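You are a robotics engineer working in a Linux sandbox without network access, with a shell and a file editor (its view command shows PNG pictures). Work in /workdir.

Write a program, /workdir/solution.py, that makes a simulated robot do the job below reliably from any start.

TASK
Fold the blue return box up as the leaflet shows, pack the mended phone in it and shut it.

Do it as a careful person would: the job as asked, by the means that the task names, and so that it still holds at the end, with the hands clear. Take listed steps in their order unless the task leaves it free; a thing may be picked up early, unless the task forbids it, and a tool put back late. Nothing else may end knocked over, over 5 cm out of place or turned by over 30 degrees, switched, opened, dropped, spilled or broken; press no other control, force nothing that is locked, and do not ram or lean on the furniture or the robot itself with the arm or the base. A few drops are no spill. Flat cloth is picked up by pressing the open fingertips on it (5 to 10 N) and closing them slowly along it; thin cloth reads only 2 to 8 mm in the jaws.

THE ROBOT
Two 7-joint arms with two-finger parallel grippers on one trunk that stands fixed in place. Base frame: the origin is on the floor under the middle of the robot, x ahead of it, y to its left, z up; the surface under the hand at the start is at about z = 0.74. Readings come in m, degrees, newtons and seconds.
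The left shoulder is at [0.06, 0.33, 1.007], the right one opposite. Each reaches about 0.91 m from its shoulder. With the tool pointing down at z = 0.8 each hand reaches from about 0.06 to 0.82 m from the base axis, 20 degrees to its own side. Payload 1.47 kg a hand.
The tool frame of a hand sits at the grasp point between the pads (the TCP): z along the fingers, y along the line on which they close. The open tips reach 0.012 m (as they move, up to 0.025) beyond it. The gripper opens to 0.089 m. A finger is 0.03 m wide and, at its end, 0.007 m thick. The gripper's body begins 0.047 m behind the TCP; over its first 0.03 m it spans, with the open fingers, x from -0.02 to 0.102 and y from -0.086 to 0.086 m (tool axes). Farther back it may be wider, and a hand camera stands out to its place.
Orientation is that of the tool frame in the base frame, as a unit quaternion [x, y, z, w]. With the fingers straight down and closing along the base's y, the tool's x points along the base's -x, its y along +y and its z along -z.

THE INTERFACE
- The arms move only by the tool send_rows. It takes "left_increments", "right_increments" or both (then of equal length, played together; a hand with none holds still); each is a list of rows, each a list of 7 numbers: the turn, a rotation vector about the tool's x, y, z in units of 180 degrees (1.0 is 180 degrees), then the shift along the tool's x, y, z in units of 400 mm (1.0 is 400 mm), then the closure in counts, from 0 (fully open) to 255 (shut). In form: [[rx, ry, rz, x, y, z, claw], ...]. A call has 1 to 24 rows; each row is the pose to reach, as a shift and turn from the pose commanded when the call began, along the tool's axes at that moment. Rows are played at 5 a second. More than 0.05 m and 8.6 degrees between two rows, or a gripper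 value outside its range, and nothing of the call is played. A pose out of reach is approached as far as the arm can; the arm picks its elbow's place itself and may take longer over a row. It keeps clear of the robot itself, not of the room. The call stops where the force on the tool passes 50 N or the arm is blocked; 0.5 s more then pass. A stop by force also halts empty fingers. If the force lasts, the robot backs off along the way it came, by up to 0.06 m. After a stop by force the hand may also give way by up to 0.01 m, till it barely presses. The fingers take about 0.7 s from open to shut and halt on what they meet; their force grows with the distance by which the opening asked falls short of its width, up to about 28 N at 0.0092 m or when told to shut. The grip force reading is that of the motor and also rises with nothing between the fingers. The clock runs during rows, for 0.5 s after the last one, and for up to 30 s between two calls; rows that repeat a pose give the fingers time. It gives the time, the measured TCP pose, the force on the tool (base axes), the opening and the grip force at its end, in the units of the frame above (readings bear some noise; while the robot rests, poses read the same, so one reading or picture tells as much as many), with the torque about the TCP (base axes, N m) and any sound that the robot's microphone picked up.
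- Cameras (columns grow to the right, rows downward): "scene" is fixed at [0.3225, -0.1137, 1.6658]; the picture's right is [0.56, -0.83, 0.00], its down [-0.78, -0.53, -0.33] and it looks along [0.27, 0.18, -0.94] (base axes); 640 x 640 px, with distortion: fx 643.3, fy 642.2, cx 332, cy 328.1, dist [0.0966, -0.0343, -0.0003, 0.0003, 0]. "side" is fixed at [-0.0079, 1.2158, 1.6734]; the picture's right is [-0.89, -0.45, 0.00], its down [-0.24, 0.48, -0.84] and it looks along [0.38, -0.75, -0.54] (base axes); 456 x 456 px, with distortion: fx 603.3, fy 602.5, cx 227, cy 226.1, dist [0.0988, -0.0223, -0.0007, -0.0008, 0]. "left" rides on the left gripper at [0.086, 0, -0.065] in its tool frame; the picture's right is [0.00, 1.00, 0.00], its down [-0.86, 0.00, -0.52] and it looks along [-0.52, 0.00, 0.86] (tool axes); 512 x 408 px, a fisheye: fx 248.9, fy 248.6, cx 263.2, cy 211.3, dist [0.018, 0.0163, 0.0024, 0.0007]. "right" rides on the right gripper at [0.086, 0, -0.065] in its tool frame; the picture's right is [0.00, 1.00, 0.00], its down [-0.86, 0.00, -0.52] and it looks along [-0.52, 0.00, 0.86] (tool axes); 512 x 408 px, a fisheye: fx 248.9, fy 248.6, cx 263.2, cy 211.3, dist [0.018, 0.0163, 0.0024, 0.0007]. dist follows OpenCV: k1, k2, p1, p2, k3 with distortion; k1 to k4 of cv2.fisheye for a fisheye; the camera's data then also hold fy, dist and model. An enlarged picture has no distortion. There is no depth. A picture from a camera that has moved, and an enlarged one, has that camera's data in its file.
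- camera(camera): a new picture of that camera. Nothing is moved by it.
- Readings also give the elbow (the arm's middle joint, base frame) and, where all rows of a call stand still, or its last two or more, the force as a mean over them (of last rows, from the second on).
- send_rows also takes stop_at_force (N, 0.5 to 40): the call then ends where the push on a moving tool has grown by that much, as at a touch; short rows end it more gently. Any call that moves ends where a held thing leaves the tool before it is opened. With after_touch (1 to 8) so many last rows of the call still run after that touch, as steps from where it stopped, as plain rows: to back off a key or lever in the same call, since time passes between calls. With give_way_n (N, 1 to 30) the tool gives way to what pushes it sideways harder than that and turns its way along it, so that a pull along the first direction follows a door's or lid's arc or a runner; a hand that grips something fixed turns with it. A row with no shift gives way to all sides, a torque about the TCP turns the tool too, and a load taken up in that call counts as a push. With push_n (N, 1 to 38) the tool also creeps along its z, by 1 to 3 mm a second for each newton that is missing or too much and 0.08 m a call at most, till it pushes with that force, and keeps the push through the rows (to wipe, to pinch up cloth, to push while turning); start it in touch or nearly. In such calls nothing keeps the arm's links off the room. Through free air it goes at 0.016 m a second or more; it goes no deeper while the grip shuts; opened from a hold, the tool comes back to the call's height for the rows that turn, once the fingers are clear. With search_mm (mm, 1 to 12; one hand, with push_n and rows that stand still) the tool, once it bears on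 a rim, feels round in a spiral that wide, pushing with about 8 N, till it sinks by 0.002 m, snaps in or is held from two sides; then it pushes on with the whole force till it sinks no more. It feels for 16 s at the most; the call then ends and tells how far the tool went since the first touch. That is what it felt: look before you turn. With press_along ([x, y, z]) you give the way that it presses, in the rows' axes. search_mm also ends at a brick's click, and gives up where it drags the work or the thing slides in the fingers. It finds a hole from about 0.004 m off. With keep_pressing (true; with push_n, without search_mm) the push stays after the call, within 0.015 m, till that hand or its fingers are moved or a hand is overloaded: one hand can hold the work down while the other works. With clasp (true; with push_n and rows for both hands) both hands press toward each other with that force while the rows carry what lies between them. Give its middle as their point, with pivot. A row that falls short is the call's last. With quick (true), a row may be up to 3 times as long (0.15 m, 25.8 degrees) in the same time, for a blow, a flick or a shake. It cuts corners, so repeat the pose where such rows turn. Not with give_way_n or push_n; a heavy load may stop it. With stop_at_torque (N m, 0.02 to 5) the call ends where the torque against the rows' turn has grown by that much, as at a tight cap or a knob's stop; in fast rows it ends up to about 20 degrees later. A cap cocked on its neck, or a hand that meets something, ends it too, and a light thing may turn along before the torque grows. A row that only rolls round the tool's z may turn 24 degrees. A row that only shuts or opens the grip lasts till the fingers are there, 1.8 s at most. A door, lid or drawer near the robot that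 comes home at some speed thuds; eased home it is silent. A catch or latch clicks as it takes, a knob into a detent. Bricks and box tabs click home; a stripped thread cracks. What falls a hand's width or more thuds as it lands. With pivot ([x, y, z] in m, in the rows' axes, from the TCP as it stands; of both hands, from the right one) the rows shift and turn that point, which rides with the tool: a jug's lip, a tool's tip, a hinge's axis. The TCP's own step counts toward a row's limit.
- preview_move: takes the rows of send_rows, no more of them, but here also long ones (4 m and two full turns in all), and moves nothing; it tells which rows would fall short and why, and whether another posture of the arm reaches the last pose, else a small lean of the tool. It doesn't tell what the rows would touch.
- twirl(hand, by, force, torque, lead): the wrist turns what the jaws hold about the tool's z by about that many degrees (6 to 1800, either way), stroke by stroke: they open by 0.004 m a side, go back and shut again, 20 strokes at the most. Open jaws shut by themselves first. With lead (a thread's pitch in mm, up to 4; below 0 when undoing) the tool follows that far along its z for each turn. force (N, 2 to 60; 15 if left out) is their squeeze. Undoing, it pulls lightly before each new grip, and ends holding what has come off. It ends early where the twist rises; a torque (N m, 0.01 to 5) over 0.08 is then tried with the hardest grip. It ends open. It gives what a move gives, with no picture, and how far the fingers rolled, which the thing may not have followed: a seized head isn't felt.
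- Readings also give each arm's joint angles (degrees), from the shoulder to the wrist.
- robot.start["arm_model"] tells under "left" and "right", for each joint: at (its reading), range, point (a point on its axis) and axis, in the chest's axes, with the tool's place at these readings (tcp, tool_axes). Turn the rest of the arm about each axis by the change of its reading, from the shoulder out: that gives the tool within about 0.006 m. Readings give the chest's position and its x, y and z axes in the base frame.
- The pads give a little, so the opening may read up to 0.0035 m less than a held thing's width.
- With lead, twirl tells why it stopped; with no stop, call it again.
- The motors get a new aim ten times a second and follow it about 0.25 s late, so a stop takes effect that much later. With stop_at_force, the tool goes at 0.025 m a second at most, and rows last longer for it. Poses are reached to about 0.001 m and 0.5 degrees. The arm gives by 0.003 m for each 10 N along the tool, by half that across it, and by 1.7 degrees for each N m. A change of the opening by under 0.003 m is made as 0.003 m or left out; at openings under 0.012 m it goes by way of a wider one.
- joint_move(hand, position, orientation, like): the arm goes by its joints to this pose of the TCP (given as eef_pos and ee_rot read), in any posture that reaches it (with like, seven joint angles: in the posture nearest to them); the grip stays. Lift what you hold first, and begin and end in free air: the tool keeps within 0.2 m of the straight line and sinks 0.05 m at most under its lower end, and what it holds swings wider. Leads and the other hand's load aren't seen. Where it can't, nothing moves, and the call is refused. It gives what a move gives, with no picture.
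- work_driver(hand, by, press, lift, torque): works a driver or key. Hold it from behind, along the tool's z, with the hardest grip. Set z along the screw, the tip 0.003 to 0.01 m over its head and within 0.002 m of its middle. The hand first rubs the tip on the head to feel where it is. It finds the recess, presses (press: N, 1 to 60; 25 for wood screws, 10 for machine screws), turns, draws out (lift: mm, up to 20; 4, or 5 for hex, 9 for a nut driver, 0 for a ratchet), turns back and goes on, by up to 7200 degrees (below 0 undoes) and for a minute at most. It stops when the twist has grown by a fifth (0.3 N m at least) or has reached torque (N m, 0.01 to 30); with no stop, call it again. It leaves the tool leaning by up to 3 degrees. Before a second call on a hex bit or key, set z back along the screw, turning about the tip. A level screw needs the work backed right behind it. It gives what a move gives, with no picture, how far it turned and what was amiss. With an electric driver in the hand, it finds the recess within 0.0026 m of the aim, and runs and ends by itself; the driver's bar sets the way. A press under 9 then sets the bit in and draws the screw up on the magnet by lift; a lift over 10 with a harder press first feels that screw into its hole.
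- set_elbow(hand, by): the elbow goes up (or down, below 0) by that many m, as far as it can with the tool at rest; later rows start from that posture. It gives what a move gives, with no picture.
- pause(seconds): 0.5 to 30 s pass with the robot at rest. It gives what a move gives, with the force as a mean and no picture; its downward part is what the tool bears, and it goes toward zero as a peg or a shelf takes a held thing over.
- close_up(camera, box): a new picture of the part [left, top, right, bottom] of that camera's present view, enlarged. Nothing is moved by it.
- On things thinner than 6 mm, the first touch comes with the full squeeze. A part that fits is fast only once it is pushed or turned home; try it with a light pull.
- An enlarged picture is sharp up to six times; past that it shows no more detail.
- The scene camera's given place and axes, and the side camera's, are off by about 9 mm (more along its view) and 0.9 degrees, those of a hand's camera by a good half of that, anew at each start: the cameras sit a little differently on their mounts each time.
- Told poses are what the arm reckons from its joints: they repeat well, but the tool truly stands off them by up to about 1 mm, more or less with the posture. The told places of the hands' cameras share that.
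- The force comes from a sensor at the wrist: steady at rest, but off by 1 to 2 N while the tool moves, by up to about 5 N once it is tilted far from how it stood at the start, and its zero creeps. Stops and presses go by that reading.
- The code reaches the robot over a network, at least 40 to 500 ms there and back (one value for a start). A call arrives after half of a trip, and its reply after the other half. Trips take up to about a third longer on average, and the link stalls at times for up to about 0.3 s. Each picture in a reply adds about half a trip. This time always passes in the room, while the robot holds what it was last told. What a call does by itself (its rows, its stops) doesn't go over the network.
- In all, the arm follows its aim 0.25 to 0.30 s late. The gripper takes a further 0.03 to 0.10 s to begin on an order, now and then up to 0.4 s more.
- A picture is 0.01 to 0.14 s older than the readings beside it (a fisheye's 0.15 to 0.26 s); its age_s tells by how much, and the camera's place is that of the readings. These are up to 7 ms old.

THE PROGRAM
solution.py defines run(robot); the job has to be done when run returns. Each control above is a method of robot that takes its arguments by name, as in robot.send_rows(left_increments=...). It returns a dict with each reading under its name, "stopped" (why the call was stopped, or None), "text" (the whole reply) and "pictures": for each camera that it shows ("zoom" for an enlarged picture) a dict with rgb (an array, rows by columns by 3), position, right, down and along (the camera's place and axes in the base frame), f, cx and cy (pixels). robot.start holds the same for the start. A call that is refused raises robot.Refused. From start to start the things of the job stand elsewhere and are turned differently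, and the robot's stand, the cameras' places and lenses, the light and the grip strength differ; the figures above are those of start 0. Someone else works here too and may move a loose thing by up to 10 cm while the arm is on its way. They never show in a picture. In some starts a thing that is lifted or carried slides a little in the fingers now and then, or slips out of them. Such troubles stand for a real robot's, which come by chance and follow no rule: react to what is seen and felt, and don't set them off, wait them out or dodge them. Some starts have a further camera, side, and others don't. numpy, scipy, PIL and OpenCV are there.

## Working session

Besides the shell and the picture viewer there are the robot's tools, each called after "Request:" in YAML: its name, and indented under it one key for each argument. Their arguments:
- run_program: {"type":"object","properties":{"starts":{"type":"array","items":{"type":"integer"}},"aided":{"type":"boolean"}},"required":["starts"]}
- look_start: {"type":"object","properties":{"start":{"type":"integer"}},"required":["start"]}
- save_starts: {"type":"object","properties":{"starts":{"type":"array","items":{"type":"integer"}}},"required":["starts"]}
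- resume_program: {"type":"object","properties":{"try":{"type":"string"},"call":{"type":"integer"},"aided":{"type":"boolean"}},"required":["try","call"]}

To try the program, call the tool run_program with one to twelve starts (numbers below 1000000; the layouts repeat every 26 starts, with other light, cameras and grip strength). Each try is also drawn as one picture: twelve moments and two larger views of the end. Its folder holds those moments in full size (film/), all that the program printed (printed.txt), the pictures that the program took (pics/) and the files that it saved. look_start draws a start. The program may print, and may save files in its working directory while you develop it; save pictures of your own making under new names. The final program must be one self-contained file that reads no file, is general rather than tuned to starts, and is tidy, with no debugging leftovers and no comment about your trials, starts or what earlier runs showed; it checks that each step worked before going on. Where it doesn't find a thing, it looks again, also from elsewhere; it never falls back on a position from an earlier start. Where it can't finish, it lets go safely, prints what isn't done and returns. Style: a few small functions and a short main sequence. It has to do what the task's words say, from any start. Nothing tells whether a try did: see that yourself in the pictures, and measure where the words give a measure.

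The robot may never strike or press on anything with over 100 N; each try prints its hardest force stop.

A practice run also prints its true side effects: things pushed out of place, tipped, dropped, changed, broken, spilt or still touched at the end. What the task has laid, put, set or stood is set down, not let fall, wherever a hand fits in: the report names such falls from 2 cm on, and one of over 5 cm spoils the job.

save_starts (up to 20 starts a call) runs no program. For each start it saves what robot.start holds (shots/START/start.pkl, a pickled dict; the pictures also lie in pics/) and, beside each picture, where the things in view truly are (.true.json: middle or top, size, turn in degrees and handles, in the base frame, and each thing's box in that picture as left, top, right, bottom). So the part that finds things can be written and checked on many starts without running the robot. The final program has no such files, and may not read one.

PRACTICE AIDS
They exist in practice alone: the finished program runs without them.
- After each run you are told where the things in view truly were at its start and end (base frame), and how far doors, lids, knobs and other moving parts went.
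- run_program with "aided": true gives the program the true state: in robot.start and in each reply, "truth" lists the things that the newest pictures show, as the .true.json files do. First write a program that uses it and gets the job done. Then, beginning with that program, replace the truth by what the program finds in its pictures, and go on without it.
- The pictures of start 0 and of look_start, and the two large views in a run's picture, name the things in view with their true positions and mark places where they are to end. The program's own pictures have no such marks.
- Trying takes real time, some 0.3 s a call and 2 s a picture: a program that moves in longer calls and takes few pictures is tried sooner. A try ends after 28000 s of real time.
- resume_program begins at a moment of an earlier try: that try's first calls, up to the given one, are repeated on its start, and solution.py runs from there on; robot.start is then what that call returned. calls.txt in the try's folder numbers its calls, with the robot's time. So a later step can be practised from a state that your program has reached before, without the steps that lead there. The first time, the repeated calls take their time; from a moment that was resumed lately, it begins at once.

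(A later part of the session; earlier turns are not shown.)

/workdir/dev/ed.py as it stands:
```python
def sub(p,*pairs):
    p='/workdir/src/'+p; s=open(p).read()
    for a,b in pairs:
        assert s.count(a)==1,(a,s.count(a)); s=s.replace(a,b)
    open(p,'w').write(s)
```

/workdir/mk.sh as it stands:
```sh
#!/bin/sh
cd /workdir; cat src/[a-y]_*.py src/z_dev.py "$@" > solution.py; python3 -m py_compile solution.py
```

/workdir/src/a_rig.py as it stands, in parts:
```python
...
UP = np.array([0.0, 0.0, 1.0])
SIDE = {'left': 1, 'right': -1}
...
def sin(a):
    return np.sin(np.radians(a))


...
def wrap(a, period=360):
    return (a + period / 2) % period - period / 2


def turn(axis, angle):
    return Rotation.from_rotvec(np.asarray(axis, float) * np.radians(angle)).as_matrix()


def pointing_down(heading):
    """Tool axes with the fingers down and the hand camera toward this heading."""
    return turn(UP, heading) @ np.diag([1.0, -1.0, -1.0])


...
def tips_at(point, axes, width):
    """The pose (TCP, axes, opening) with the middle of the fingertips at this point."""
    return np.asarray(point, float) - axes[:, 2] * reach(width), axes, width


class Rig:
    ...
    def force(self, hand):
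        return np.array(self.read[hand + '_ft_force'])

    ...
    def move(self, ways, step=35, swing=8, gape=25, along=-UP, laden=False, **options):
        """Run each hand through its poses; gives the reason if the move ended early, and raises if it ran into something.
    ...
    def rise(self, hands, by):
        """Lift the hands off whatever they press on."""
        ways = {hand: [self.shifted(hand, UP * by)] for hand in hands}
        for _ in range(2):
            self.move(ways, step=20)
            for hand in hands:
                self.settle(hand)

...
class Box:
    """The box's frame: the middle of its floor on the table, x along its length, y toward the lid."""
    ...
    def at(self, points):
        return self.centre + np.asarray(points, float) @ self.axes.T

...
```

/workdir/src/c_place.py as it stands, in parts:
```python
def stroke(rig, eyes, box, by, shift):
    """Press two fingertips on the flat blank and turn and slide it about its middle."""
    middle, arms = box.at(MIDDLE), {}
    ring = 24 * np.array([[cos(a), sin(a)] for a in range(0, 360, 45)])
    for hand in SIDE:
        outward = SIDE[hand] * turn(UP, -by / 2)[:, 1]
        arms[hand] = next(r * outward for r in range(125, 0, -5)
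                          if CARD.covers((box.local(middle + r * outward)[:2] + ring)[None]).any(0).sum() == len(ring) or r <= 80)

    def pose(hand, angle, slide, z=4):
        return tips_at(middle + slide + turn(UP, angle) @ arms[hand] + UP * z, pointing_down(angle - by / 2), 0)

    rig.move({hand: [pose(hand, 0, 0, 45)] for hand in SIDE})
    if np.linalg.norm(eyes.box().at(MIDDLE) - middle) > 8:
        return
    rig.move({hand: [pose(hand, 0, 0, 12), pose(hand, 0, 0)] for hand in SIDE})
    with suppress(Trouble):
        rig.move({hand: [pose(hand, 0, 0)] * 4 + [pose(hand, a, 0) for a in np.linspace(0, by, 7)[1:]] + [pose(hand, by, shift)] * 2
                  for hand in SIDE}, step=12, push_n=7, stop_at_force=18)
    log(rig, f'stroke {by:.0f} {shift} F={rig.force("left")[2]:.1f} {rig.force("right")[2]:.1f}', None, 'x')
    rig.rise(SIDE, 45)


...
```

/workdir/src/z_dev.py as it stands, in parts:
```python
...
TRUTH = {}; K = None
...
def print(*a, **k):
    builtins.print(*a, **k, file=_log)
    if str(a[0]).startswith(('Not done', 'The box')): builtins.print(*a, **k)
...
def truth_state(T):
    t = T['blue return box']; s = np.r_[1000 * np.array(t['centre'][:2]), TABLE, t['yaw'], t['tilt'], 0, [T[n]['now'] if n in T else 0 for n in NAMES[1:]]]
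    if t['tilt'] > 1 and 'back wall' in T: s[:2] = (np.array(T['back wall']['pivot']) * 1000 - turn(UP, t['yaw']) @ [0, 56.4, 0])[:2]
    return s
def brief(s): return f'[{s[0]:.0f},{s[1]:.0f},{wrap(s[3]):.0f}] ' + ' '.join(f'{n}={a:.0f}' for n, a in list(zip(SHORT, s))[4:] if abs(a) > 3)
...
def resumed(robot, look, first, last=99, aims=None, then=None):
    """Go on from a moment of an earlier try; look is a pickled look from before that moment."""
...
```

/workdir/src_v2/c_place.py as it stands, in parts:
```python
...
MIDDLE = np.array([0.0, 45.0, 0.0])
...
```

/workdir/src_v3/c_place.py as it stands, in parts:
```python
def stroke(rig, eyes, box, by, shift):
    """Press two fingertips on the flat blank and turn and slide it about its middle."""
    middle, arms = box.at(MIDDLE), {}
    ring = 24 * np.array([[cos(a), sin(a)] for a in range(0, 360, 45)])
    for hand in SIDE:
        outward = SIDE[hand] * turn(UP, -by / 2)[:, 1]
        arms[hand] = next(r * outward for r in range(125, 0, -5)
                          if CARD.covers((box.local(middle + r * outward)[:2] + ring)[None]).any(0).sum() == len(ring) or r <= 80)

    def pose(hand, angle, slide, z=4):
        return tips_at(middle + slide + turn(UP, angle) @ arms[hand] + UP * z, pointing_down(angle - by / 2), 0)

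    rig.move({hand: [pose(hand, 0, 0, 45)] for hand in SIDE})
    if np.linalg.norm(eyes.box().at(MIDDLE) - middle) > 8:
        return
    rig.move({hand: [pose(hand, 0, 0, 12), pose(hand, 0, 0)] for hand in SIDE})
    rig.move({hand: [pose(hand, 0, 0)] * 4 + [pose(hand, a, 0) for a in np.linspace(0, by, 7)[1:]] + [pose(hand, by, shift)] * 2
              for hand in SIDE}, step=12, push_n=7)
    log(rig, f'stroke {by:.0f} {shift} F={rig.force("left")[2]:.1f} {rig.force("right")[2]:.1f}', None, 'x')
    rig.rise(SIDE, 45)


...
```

```bash
cd /workdir && cat $(ls -d runs/* | tail -1)/log.txt | cut -c1-170 | grep -v LOOK
```

```text
112s stroke 60 [-9.4 -1.4  0. ] F=1.7 2.8 [449,29,-59] 
122s stroke 60 [-10.2  -2.7   0. ] F=0.5 1.7 [448,26,-53] 
130s stroke 60 [-5.6 -5.1  0. ] F=0.7 1.7 [449,27,-51] 
140s stroke 60 [-6.  -6.3  0. ] F=-0.1 1.4 [452,22,-41] 
150s stroke 60 [-3.6 -7.9  0. ] F=0.5 1.6 [458,18,-29] 
160s stroke 46 [-1.5 -9.4  0. ] F=1.5 1.6 [460,18,-26] 
168s stroke 41 [ -1.9 -10.5   0. ] F=0.4 1.6 [463,17,-21] 
181s stroke 34 [ -1.  -11.4   0. ] F=7.6 6.4 [469,9,-6] 
191s stroke 9 [ 6.7 -4.5  0. ] F=0.4 1.5 [471,9,-3] 
201s == sliding the blank into place (1) 
```

```bash
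cd /workdir && python3 - <<'E'
import sys; sys.path.insert(0,'dev')
from ed import sub
sub('c_place.py', ("for hand in SIDE}, step=12, push_n=7, stop_at_force=18)", "for hand in SIDE}, step=12, push_n=7)"))
E
cat > dev/x1.py <<'E'

def run(robot):
    def then(rig, eyes):
        for mode in (0, 1):
            box = eyes.box(); by = 60 if mode == 0 else -60
            middle = box.at(MIDDLE); arms = {h: 110 * SIDE[h] * turn(UP, -by / 2)[:, 1] for h in SIDE}
            def pose(hand, angle, slide, z=4):
                return tips_at(middle + slide + turn(UP, angle) @ arms[hand] + UP * z, pointing_down(angle - by / 2), 0)
            rig.move({hand: [pose(hand, 0, 0, 45), pose(hand, 0, 0, 12), pose(hand, 0, 0)] for hand in SIDE})
            rig.move({hand: [pose(hand, 0, 0)] * 4 for hand in SIDE}, push_n=7)
            for a in np.linspace(0, by, 9)[1:]:
                rig.move({hand: [(np.r_[pose(hand, a, 0)[0][:2], rig.aim[hand][0][2]], *pose(hand, a, 0)[1:])] for hand in SIDE}, step=12, push_n=7)
                print(f'{a:.0f}', *[f'{h[0]} F={rig.force(h)} lag={rig.pose(h)[0] - pose(h, a, 0)[0]}' for h in SIDE], brief(truth_state(TRUTH)))
            rig.rise(SIDE, 45)
    resumed(robot, '/workdir/runs/088_start36/look018.pkl', 99, aims={'left': 0, 'right': 0}, then=then)
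E
./mk.sh dev/x1.py
```

```text
(no output)
```

Request:
resume_program:
  try: "088_start36"
  call: 90
  aided: true

```text
start 36: the program ran to its end; ended at 128 s after 32 calls; force stops 0; side effects: none; picture: runs/093_start36/film.png
truly, at the start (base frame, m): blue return box middle [0.491, 0.125, 0.741], turned -66.0 degrees; mended phone middle [0.527, -0.16, 0.748], turned 145.0 degrees; blue return box inside top [0.495, 0.126, 0.743], turned -66.0 degrees; blue return box right front ear middle [0.469, -0.017, 0.741], turned to -0.0 degrees (shut 90.0, open 0.0); blue return box right inner wall middle [0.565, -0.036, 0.741], turned to 0.0 degrees (shut 90.0, open 0.0); blue return box right wall top middle [0.553, -0.012, 0.741], turned to 0.0 degrees (shut 90.0, open 0.0); blue return box right outer wall middle [0.542, 0.013, 0.741], turned to 0.0 degrees (shut 90.0, open 0.0); blue return box left outer wall middle [0.441, 0.236, 0.741], turned to -0.0 degrees (shut 90.0, open 0.0); blue return box left front ear middle [0.37, 0.201, 0.741], turned to -0.0 degrees (shut 90.0, open 0.0); blue return box left wall top middle [0.429, 0.261, 0.741], turned to 0.0 degrees (shut 90.0, open 0.0); blue return box left inner wall middle [0.418, 0.286, 0.741], turned to 0.0 degrees (shut 90.0, open 0.0); blue return box front wall middle [0.418, 0.091, 0.741], turned to 0.0 degrees (shut 90.0, open 0.0); blue return box left back ear middle [0.514, 0.266, 0.741], turned to 0.0 degrees (shut 90.0, open 0.0); blue return box right back ear middle [0.613, 0.049, 0.741], turned to 0.0 degrees (shut 90.0, open 0.0); blue return box back wall middle [0.565, 0.158, 0.741], turned to -0.0 degrees (shut 90.0, open 0.0); blue return box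 left lid wing middle [0.595, 0.286, 0.741], turned to 0.0 degrees (shut 90.0, open 0.0)
truly, at the end (base frame, m): blue return box middle [0.448, 0.025, 0.742], turned -60.0 degrees; mended phone middle [0.501, -0.295, 0.748], turned 90.0 degrees; blue return box inside top [0.452, 0.027, 0.743], turned -60.0 degrees; blue return box left lid wing middle [0.535, 0.196, 0.742], turned to 0.5 degrees (shut 90.0, open 0.0); blue return box front wall middle [0.379, -0.015, 0.742], turned to 0.1 degrees (shut 90.0, open 0.0); blue return box lid middle [0.586, 0.106, 0.742], turned to 0.0 degrees (shut 90.0, open 0.0); blue return box right front ear middle [0.44, -0.118, 0.742], turned to 0.1 degrees (shut 90.0, open 0.0); blue return box back wall middle [0.518, 0.066, 0.742], turned to -0.1 degrees (shut 90.0, open 0.0); blue return box left back ear middle [0.457, 0.168, 0.742], turned to 0.2 degrees (shut 90.0, open 0.0); blue return box right outer wall middle [0.51, -0.081, 0.742], turned to 0.1 degrees (shut 90.0, open 0.0); blue return box right wall top middle [0.524, -0.104, 0.742], turned to 0.5 degrees (shut 90.0, open 0.0); blue return box tuck flap middle [0.651, 0.143, 0.742], turned to 0.4 degrees (shut 90.0, open 0.0); blue return box right inner wall middle [0.537, -0.127, 0.742], turned to 0.1 degrees (shut 90.0, open 0.0); blue return box right back ear middle [0.577, -0.038, 0.742], turned to 0.3 degrees (shut 90.0, open 0.0); blue return box left outer wall middle [0.387, 0.131, 0.742], turned to 0.1 degrees (shut 90.0, open 0.0); blue return box right lid wing middle [0.64, 0.016, 0.742], turned to 0.2 degrees (shut 90.0, open 0.0)
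truly, parts that move: blue return box right front ear turns from 90 (shut) to 0 (open) degrees: -0 at the start, -0 to 0.1 on the way, 0.1 at the end; blue return box right inner wall turns from 90 (shut) to 0 (open) degrees: 0 at the start, 0 to 0.1 on the way, 0.1 at the end; blue return box right wall top turns from 90 (shut) to 0 (open) degrees: 0 at the start, 0 to 0.5 on the way, 0.5 at the end; blue return box right outer wall turns from 90 (shut) to 0 (open) degrees: 0 at the start, 0 to 0.1 on the way, 0.1 at the end; blue return box left outer wall turns from 90 (shut) to 0 (open) degrees: -0 at the start, -0 to 0.2 on the way, 0.1 at the end; blue return box left front ear turns from 90 (shut) to 0 (open) degrees: -0 at the start, -0 to -0 on the way, -0 at the end; blue return box left wall top turns from 90 (shut) to 0 (open) degrees: 0 at the start, 0 to 0 on the way, -0 at the end; blue return box left inner wall turns from 90 (shut) to 0 (open) degrees: 0 at the start, 0 to 0 on the way, -0 at the end
```

```bash
cd /workdir && cat $(ls -d runs/* | tail -1)/log.txt | cut -c1-170 | grep -v LOOK
```

```text
8 l F=[ 3.  -0.4  5.2] lag=[ 1.9 -1.1 -1.5] r F=[-3.4  0.6  7.8] lag=[-1.1  0.7 -1.4] [446,31,-63] 
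15 l F=[ 2.8 -1.3  6.5] lag=[ 0.3 -0.2 -1.3] r F=[-2.4  0.8  6. ] lag=[ 0.4 -0.3 -1.2] [448,27,-57] 
22 l F=[3.7 0.1 6.7] lag=[ 0.7  0.4 -1.7] r F=[-2.3  0.4  6.7] lag=[ 0.4 -0.6 -1.3] [450,24,-51] 
30 l F=[4.1 0.  6.6] lag=[ 0.1  1.1 -1.6] r F=[-1.8 -0.2  6.5] lag=[-0.6 -0.5 -1.2] [452,21,-46] 
38 l F=[2.8 1.4 5.3] lag=[-0.4 -0.2 -1.4] r F=[-2.  -1.4  7. ] lag=[ 0.7 -0.5 -1.2] [455,16,-40] 
45 l F=[3.  1.4 7.8] lag=[ 0.7 -0.1 -1.4] r F=[-2.5 -1.7  7.2] lag=[-0.5  0.9 -1.2] [458,13,-36] 
52 l F=[2.7 2.3 8.1] lag=[-0.3  0.  -1.3] r F=[-2.7 -1.3  6.4] lag=[ 0.5 -0.6 -1.3] [462,10,-30] 
60 l F=[2.4 3.  9.3] lag=[ 0.3  1.2 -1.7] r F=[-1.3 -2.1  7.1] lag=[ 0.  -0.4 -1.1] [466,8,-25] 
-8 l F=[-3.3 -0.7  7.8] lag=[-0.6 -1.3 -1.5] r F=[2.6 1.1 6.1] lag=[ 2.6  1.  -0.9] [464,8,-29] 
-15 l F=[-2.6 -0.9  5.9] lag=[ 0.3  0.8 -1.5] r F=[ 2.6 -0.2  8.1] lag=[-0.1  0.  -1.1] [459,10,-34] 
-22 l F=[-2.5 -0.1  6.6] lag=[ 0.1 -0.1 -1.4] r F=[3.  0.1 8. ] lag=[ 1.3 -1.  -1.2] [457,12,-38] 
-30 l F=[-2.9 -0.2  5.9] lag=[-0.3  0.1 -1.6] r F=[ 3.  -0.7  7. ] lag=[-1.4 -0.3 -1.1] [454,15,-43] 
-38 l F=[-4.1  2.1  9.3] lag=[ 0.4  0.2 -1.5] r F=[ 2.9 -0.6  6.9] lag=[ 0.3  0.3 -1.2] [453,18,-47] 
-45 l F=[-2.8  1.   6.9] lag=[-0.2  0.4 -1.7] r F=[ 2.6 -1.   7.5] lag=[ 0.2 -0.2 -1.4] [451,20,-51] 
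-52 l F=[-1.8  2.1  5.5] lag=[ 0.4  0.2 -1.4] r F=[ 3.4 -0.7  7.5] lag=[-0.2  0.3 -1.2] [449,23,-56] 
-60 l F=[-3.7  2.4  8.3] lag=[-0.2 -0.3 -1.8] r F=[ 3.9 -1.8  8.4] lag=[ 0.3 -0.4 -1.1] [449,25,-60] 
```

```bash
cd /workdir && cat > dev/x1.py <<'E'

def run(robot):
    def then(rig, eyes):
        k = 0
        for name, lean, z0, opt in (('plain', 0, 0, {}), ('plain stop', 0, 0, dict(stop_at_force=12)), ('push stop', 0, 4, dict(push_n=7, stop_at_force=12)), ('lean push', 15, 4, dict(push_n=7)),
                                    ('lean plain', 15, 0, {}), ('lean stop', 15, 0, dict(stop_at_force=12))):
          for rep in (0, 1):
            s = truth_state(TRUTH); box = Box(s[0], s[1], s[3]); by = 60 if wrap(s[3]) < -35 else -60
            middle = box.at(MIDDLE); arms = {h: 110 * SIDE[h] * turn(UP, -by / 2)[:, 1] for h in SIDE}
            def pose(hand, angle, slide, z=z0):
                arm = turn(UP, angle) @ arms[hand]
                return tips_at(middle + slide + arm + UP * (z + 13 * sin(lean)), turn(-arm / 110 * np.sign(by), lean) @ pointing_down(angle - by / 2), 0)
            rig.move({hand: [pose(hand, 0, 0, 45), pose(hand, 0, 0, 12), pose(hand, 0, 0, 4)] for hand in SIDE})
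            rig.move({hand: [pose(hand, 0, 0)] * 3 for hand in SIDE}, **({'push_n': 7} if 'push_n' in opt else {}))
            f0 = [rig.force(h)[2] for h in SIDE]
            if 'push_n' in opt:
                for h in SIDE: rig.aim[h] = pose(h, 0, 0)
            stop = None
            with suppress(Trouble):
                stop = rig.move({hand: [pose(hand, a, 0) for a in np.linspace(0, by, 7)[1:]] for hand in SIDE}, step=12, **opt)
            e = truth_state(TRUTH)
            print(name, by, f'turned {wrap(e[3] - s[3]):.0f}', np.round(f0, 1), *[f'{h[0]} F={rig.force(h)}' for h in SIDE], str(stop)[:40])
            rig.rise(SIDE, 45)
    resumed(robot, '/workdir/runs/088_start36/look018.pkl', 99, aims={'left': 0, 'right': 0}, then=lambda r, e: (e.box(), then(r, e)))
E
./mk.sh dev/x1.py
```

```text
(no output)
```

Request:
resume_program:
  try: "088_start36"
  call: 90
  aided: true

```text
start 36: the program ran to its end; ended at 183 s after 64 calls; force stops 0; side effects: none; picture: runs/094_start36/film.png
truly, at the start (base frame, m): blue return box middle [0.491, 0.125, 0.741], turned -66.0 degrees; mended phone middle [0.527, -0.16, 0.748], turned 145.0 degrees; blue return box inside top [0.495, 0.126, 0.743], turned -66.0 degrees; blue return box right front ear middle [0.469, -0.017, 0.741], turned to -0.0 degrees (shut 90.0, open 0.0); blue return box right inner wall middle [0.565, -0.036, 0.741], turned to 0.0 degrees (shut 90.0, open 0.0); blue return box right wall top middle [0.553, -0.012, 0.741], turned to 0.0 degrees (shut 90.0, open 0.0); blue return box right outer wall middle [0.542, 0.013, 0.741], turned to 0.0 degrees (shut 90.0, open 0.0); blue return box left outer wall middle [0.441, 0.236, 0.741], turned to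 -0.0 degrees (shut 90.0, open 0.0); blue return box left front ear middle [0.37, 0.201, 0.741], turned to -0.0 degrees (shut 90.0, open 0.0); blue return box left wall top middle [0.429, 0.261, 0.741], turned to 0.0 degrees (shut 90.0, open 0.0); blue return box left inner wall middle [0.418, 0.286, 0.741], turned to 0.0 degrees (shut 90.0, open 0.0); blue return box front wall middle [0.418, 0.091, 0.741], turned to 0.0 degrees (shut 90.0, open 0.0); blue return box left back ear middle [0.514, 0.266, 0.741], turned to 0.0 degrees (shut 90.0, open 0.0); blue return box right back ear middle [0.613, 0.049, 0.741], turned to 0.0 degrees (shut 90.0, open 0.0); blue return box back wall middle [0.565, 0.158, 0.741], turned to -0.0 degrees (shut 90.0, open 0.0); blue return box left lid wing middle [0.595, 0.286, 0.741], turned to 0.0 degrees (shut 90.0, open 0.0)
truly, at the end (base frame, m): blue return box middle [0.493, 0.032, 0.742], turned -33.0 degrees; mended phone middle [0.501, -0.295, 0.748], turned 90.0 degrees; blue return box inside top [0.495, 0.035, 0.743], turned -33.0 degrees; blue return box lid middle [0.58, 0.166, 0.741], turned to 0.0 degrees (shut 90.0, open 0.0); blue return box front wall middle [0.45, -0.036, 0.742], turned to 0.0 degrees (shut 90.0, open 0.0); blue return box back wall middle [0.537, 0.099, 0.742], turned to -0.0 degrees (shut 90.0, open 0.0); blue return box left lid wing middle [0.493, 0.223, 0.742], turned to 0.3 degrees (shut 90.0, open 0.0); blue return box tuck flap middle [0.621, 0.229, 0.742], turned to 0.6 degrees (shut 90.0, open 0.0); blue return box right front ear middle [0.551, -0.1, 0.742], turned to 0.4 degrees (shut 90.0, open 0.0); blue return box right outer wall middle [0.596, -0.035, 0.742], turned to 0.2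 degrees (shut 90.0, open 0.0); blue return box left back ear middle [0.436, 0.163, 0.742], turned to 0.4 degrees (shut 90.0, open 0.0); blue return box right lid wing middle [0.668, 0.111, 0.742], turned to 0.7 degrees (shut 90.0, open 0.0); blue return box right wall top middle [0.619, -0.05, 0.742], turned to 0.4 degrees (shut 90.0, open 0.0); blue return box left front ear middle [0.35, 0.03, 0.742], turned to 0.7 degrees (shut 90.0, open 0.0); blue return box left outer wall middle [0.39, 0.098, 0.742], turned to 0.0 degrees (shut 90.0, open 0.0); blue return box right back ear middle [0.636, 0.033, 0.742], turned to 0.6 degrees (shut 90.0, open 0.0)
truly, parts that move: blue return box right front ear turns from 90 (shut) to 0 (open) degrees: -0 at the start, -0 to 0.4 on the way, 0.4 at the end; blue return box right inner wall turns from 90 (shut) to 0 (open) degrees: 0 at the start, 0 to 0.1 on the way, 0.1 at the end; blue return box right wall top turns from 90 (shut) to 0 (open) degrees: 0 at the start, 0 to 0.5 on the way, 0.4 at the end; blue return box right outer wall turns from 90 (shut) to 0 (open) degrees: 0 at the start, 0 to 0.3 on the way, 0.2 at the end; blue return box left outer wall turns from 90 (shut) to 0 (open) degrees: -0 at the start, -0 to 0.2 on the way, 0 at the end; blue return box left front ear turns from 90 (shut) to 0 (open) degrees: -0 at the start, -0 to 0.7 on the way, 0.7 at the end; blue return box left wall top turns from 90 (shut) to 0 (open) degrees: 0 at the start, -0.1 to 0 on the way, -0.1 at the end; blue return box left inner wall turns from 90 (shut) to 0 (open) degrees: 0 at the start, 0 to 0 on the way, -0 at the end
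```

```bash
cd /workdir && cat $(ls -d runs/* | tail -1)/log.txt | cut -c1-170 | grep -v LOOK
```

```text
plain 60 turned 32 [3.6 6.9] l F=[2.2 1.2 5.1] r F=[-3.4 -2.2  9.6] None
plain -60 turned -29 [4.3 6. ] l F=[-4.   2.4  9.1] r F=[ 2.  -2.2  8.1] None
plain stop 60 turned 2 [5.5 5. ] l F=[-1.3  0.6  3.2] r F=[1.1 0.6 2.4] stopped in row 2 (right hand): the force
plain stop 60 turned 1 [4.1 5.8] l F=[-0.2  0.8  0.4] r F=[0.4 0.4 0.8] stopped in row 2 (right hand): the force
push stop 60 turned 2 [7.9 9. ] l F=[0.  0.9 0.5] r F=[-0.1  0.4  1.5] stopped in row 2 (right hand): the force
push stop 60 turned 8 [8.8 8.7] l F=[-0.3  0.8  0. ] r F=[ 0.7 -0.5  1.6] stopped in row 5 (right hand): the force
lean push 60 turned 30 [7.  7.9] l F=[2.9 2.8 7.1] r F=[-5.4 -3.4 17.5] None
lean push -60 turned -22 [7.9 5.1] l F=[-3.1  2.6  5.8] r F=[ 9.1 -7.8 26.4] None
lean plain 60 turned 28 [4.6 7.2] l F=[2.2 2.5 4.9] r F=[-2.2 -2.4  8.7] None
lean plain -60 turned -25 [6.6 6.7] l F=[-4.   2.8  9.1] r F=[ 3.4 -2.6  8.1] None
lean stop 60 turned 3 [6.1 6.2] l F=[-0.6  0.6  0.4] r F=[ 0.3 -0.2  1.7] stopped in row 3 (right hand): the force
lean stop 60 turned 4 [4.6 8.3] l F=[0.3 0.7 0.2] r F=[ 0.1 -0.5  1.6] stopped in row 3 (right hand): the force
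```

```bash
cd /workdir && python3 - <<'E'
import re
s=open('dev/x1.py').read()
a=s.index("for name, lean, z0, opt in"); b=s.index("          for rep in")
s=s[:a]+"for name, lean, z0, opt in (('p4 s30', 0, 4, dict(push_n=4, stop_at_force=30, step=5)), ('p7 s30', 0, 4, dict(push_n=7, stop_at_force=30, step=5)), ('p4 s20 slow', 0, 4, dict(push_n=4, stop_at_force=20, step=2.5)), ('p7 s20 slow', 0, 4, dict(push_n=7, stop_at_force=20, step=2.5)), ('p3 s20', 0, 4, dict(push_n=3, stop_at_force=20, step=5))):\n"+s[b:]
s=s.replace("step=12, **opt","**opt").replace("{'push_n': 7} if","{'push_n': opt['push_n']} if").replace("""            if 'push_n' in opt:
                for h in SIDE: rig.aim[h] = pose(h, 0, 0)
""","").replace("for rep in (0, 1)","for rep in (0, 1, 2)")
s=s.replace("[pose(hand, a, 0) for a in np.linspace(0, by, 7)[1:]]","[pose(hand, a, 0, 2.7) for a in np.linspace(0, by, 7)[1:]]")
open('dev/x1.py','w').write(s)
E
./mk.sh dev/x1.py
```

```text
(no output)
```

Request:
resume_program:
  try: "088_start36"
  call: 90
  aided: true

```text
start 36: the program ran to its end; ended at 272 s after 88 calls; force stops 0; side effects: none; picture: runs/095_start36/film.png
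truly, at the start (base frame, m): blue return box middle [0.491, 0.125, 0.741], turned -66.0 degrees; mended phone middle [0.527, -0.16, 0.748], turned 145.0 degrees; blue return box inside top [0.495, 0.126, 0.743], turned -66.0 degrees; blue return box right front ear middle [0.469, -0.017, 0.741], turned to -0.0 degrees (shut 90.0, open 0.0); blue return box right inner wall middle [0.565, -0.036, 0.741], turned to 0.0 degrees (shut 90.0, open 0.0); blue return box right wall top middle [0.553, -0.012, 0.741], turned to 0.0 degrees (shut 90.0, open 0.0); blue return box right outer wall middle [0.542, 0.013, 0.741], turned to 0.0 degrees (shut 90.0, open 0.0); blue return box left outer wall middle [0.441, 0.236, 0.741], turned to -0.0 degrees (shut 90.0, open 0.0); blue return box left front ear middle [0.37, 0.201, 0.741], turned to -0.0 degrees (shut 90.0, open 0.0); blue return box left wall top middle [0.429, 0.261, 0.741], turned to 0.0 degrees (shut 90.0, open 0.0); blue return box left inner wall middle [0.418, 0.286, 0.741], turned to 0.0 degrees (shut 90.0, open 0.0); blue return box front wall middle [0.418, 0.091, 0.741], turned to 0.0 degrees (shut 90.0, open 0.0); blue return box left back ear middle [0.514, 0.266, 0.741], turned to 0.0 degrees (shut 90.0, open 0.0); blue return box right back ear middle [0.613, 0.049, 0.741], turned to 0.0 degrees (shut 90.0, open 0.0); blue return box back wall middle [0.565, 0.158, 0.741], turned to -0.0 degrees (shut 90.0, open 0.0); blue return box left lid wing middle [0.595, 0.286, 0.741], turned to 0.0 degrees (shut 90.0, open 0.0)
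truly, at the end (base frame, m): blue return box middle [0.424, -0.038, 0.742], turned -31.0 degrees; mended phone middle [0.501, -0.295, 0.748], turned 90.0 degrees; blue return box inside top [0.427, -0.034, 0.743], turned -31.0 degrees; blue return box right outer wall middle [0.53, -0.1, 0.742], turned to -0.0 degrees (shut 90.0, open 0.0); blue return box right wall top middle [0.553, -0.114, 0.742], turned to 0.4 degrees (shut 90.0, open 0.0); blue return box left lid wing middle [0.418, 0.154, 0.742], turned to 0.1 degrees (shut 90.0, open 0.0); blue return box left back ear middle [0.363, 0.092, 0.742], turned to 0.2 degrees (shut 90.0, open 0.0); blue return box right inner wall middle [0.576, -0.128, 0.742], turned to 0.0 degrees (shut 90.0, open 0.0); blue return box right back ear middle [0.568, -0.031, 0.742], turned to 0.1 degrees (shut 90.0, open 0.0); blue return box right front ear middle [0.486, -0.167, 0.742], turned to 0.1 degrees (shut 90.0, open 0.0); blue return box back wall middle [0.466, 0.032, 0.742], turned to -0.0 degrees (shut 90.0, open 0.0); blue return box lid middle [0.506, 0.099, 0.742], turned to 0.0 degrees (shut 90.0, open 0.0); blue return box left outer wall middle [0.319, 0.025, 0.742], turned to 0.0 degrees (shut 90.0, open 0.0); blue return box left wall top middle [0.296, 0.039, 0.742], turned to -0.0 degrees (shut 90.0, open 0.0); blue return box tuck flap middle [0.545, 0.164, 0.742], turned to 0.4 degrees (shut 90.0, open 0.0); blue return box front wall middle [0.383, -0.107, 0.742], turned to 0.1 degrees (shut 90.0, open 0.0)
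truly, parts that move: blue return box right front ear turns from 90 (shut) to 0 (open) degrees: -0 at the start, -0 to 0.1 on the way, 0.1 at the end; blue return box right inner wall turns from 90 (shut) to 0 (open) degrees: 0 at the start, 0 to 0.1 on the way, 0 at the end; blue return box right wall top turns from 90 (shut) to 0 (open) degrees: 0 at the start, 0 to 0.5 on the way, 0.4 at the end; blue return box right outer wall turns from 90 (shut) to 0 (open) degrees: 0 at the start, 0 to 0.1 on the way, -0 at the end; blue return box left outer wall turns from 90 (shut) to 0 (open) degrees: -0 at the start, -0 to 0.3 on the way, 0 at the end; blue return box left front ear turns from 90 (shut) to 0 (open) degrees: -0 at the start, -0 to 0.1 on the way, 0.1 at the end; blue return box left wall top turns from 90 (shut) to 0 (open) degrees: 0 at the start, 0 to 0 on the way, -0 at the end; blue return box left inner wall turns from 90 (shut) to 0 (open) degrees: 0 at the start, 0 to 0 on the way, -0 at the end
```

```bash
cd /workdir && cat $(ls -d runs/* | tail -1)/log.txt | cut -c1-170 | grep -v LOOK
```

```text
p4 s30 60 turned 31 [5.3 4.6] l F=[1.6 1.7 3.4] r F=[-1.1 -0.2  4. ] None
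p4 s30 -60 turned -29 [5.1 5.5] l F=[-0.9  2.   2.5] r F=[ 0.3 -1.4  4.7] None
p4 s30 60 turned 32 [5.7 4.7] l F=[1.2 1.  3.1] r F=[-1.3 -1.4  5.8] None
p7 s30 -60 turned -37 [10.1  8. ] l F=[-3.3  1.7  6.2] r F=[ 2.7 -1.4  6. ] None
p7 s30 60 turned 42 [8.4 8.9] l F=[2.9 2.  7.5] r F=[-1.8 -1.8  6.7] None
p7 s30 -60 turned -39 [10.1  7.7] l F=[-3.2  2.7  8.5] r F=[ 2.1 -1.9  6.2] None
p4 s20 slow 60 turned 34 [5.8 4.8] l F=[1.2 1.8 3.8] r F=[-0.8 -1.1  4.2] None
p4 s20 slow -60 turned -33 [5.4 6.6] l F=[-2.1  1.   4. ] r F=[1.2 0.3 3.8] None
p4 s20 slow 60 turned 34 [6.1 5.3] l F=[1.  2.3 3.8] r F=[-0.9 -1.4  4. ] None
p7 s20 slow -60 turned -7 [10.4  8.4] l F=[0.2 0.5 0.2] r F=[-0.1 -0.1  1.6] stopped in row 10 (left hand): the force
p7 s20 slow -60 turned -15 [9.9 8.2] l F=[0.3 0.5 1. ] r F=[-2.2 -0.7  6.5] stopped in row 18 (left hand): the force
p7 s20 slow 60 turned 39 [ 7.6 10. ] l F=[1.1 2.4 6.5] r F=[-1.6 -2.3  7.3] None
p3 s20 -60 turned -22 [4.9 5. ] l F=[-1.9  1.8  3.8] r F=[ 1.2 -0.9  3.4] None
p3 s20 -60 turned -22 [4.9 3.2] l F=[-2.1  1.7  3.7] r F=[ 1.1 -0.9  3.1] None
p3 s20 60 turned 24 [2.  5.5] l F=[1.2 0.7 2.3] r F=[-0.5 -0.4  3.4] None
```

```bash
cd /workdir && python3 - <<'E'
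import sys; sys.path.insert(0,'dev')
from ed import sub
sub('c_place.py', ("for hand in SIDE}, step=12, push_n=7)", "for hand in SIDE}, step=5, push_n=5, stop_at_force=35)"),
 ("def pose(hand, angle, slide, z=4):", "def pose(hand, angle, slide, z=3):"),
 ("[pose(hand, 0, 0, 12), pose(hand, 0, 0)] for", "[pose(hand, 0, 0, 12), pose(hand, 0, 0, 4)] for"))
E
./mk.sh && python3 dev/mock.py
```

```text
The box is folded and shut, with the phone in it.
mock ok 303 calls 681 s
```

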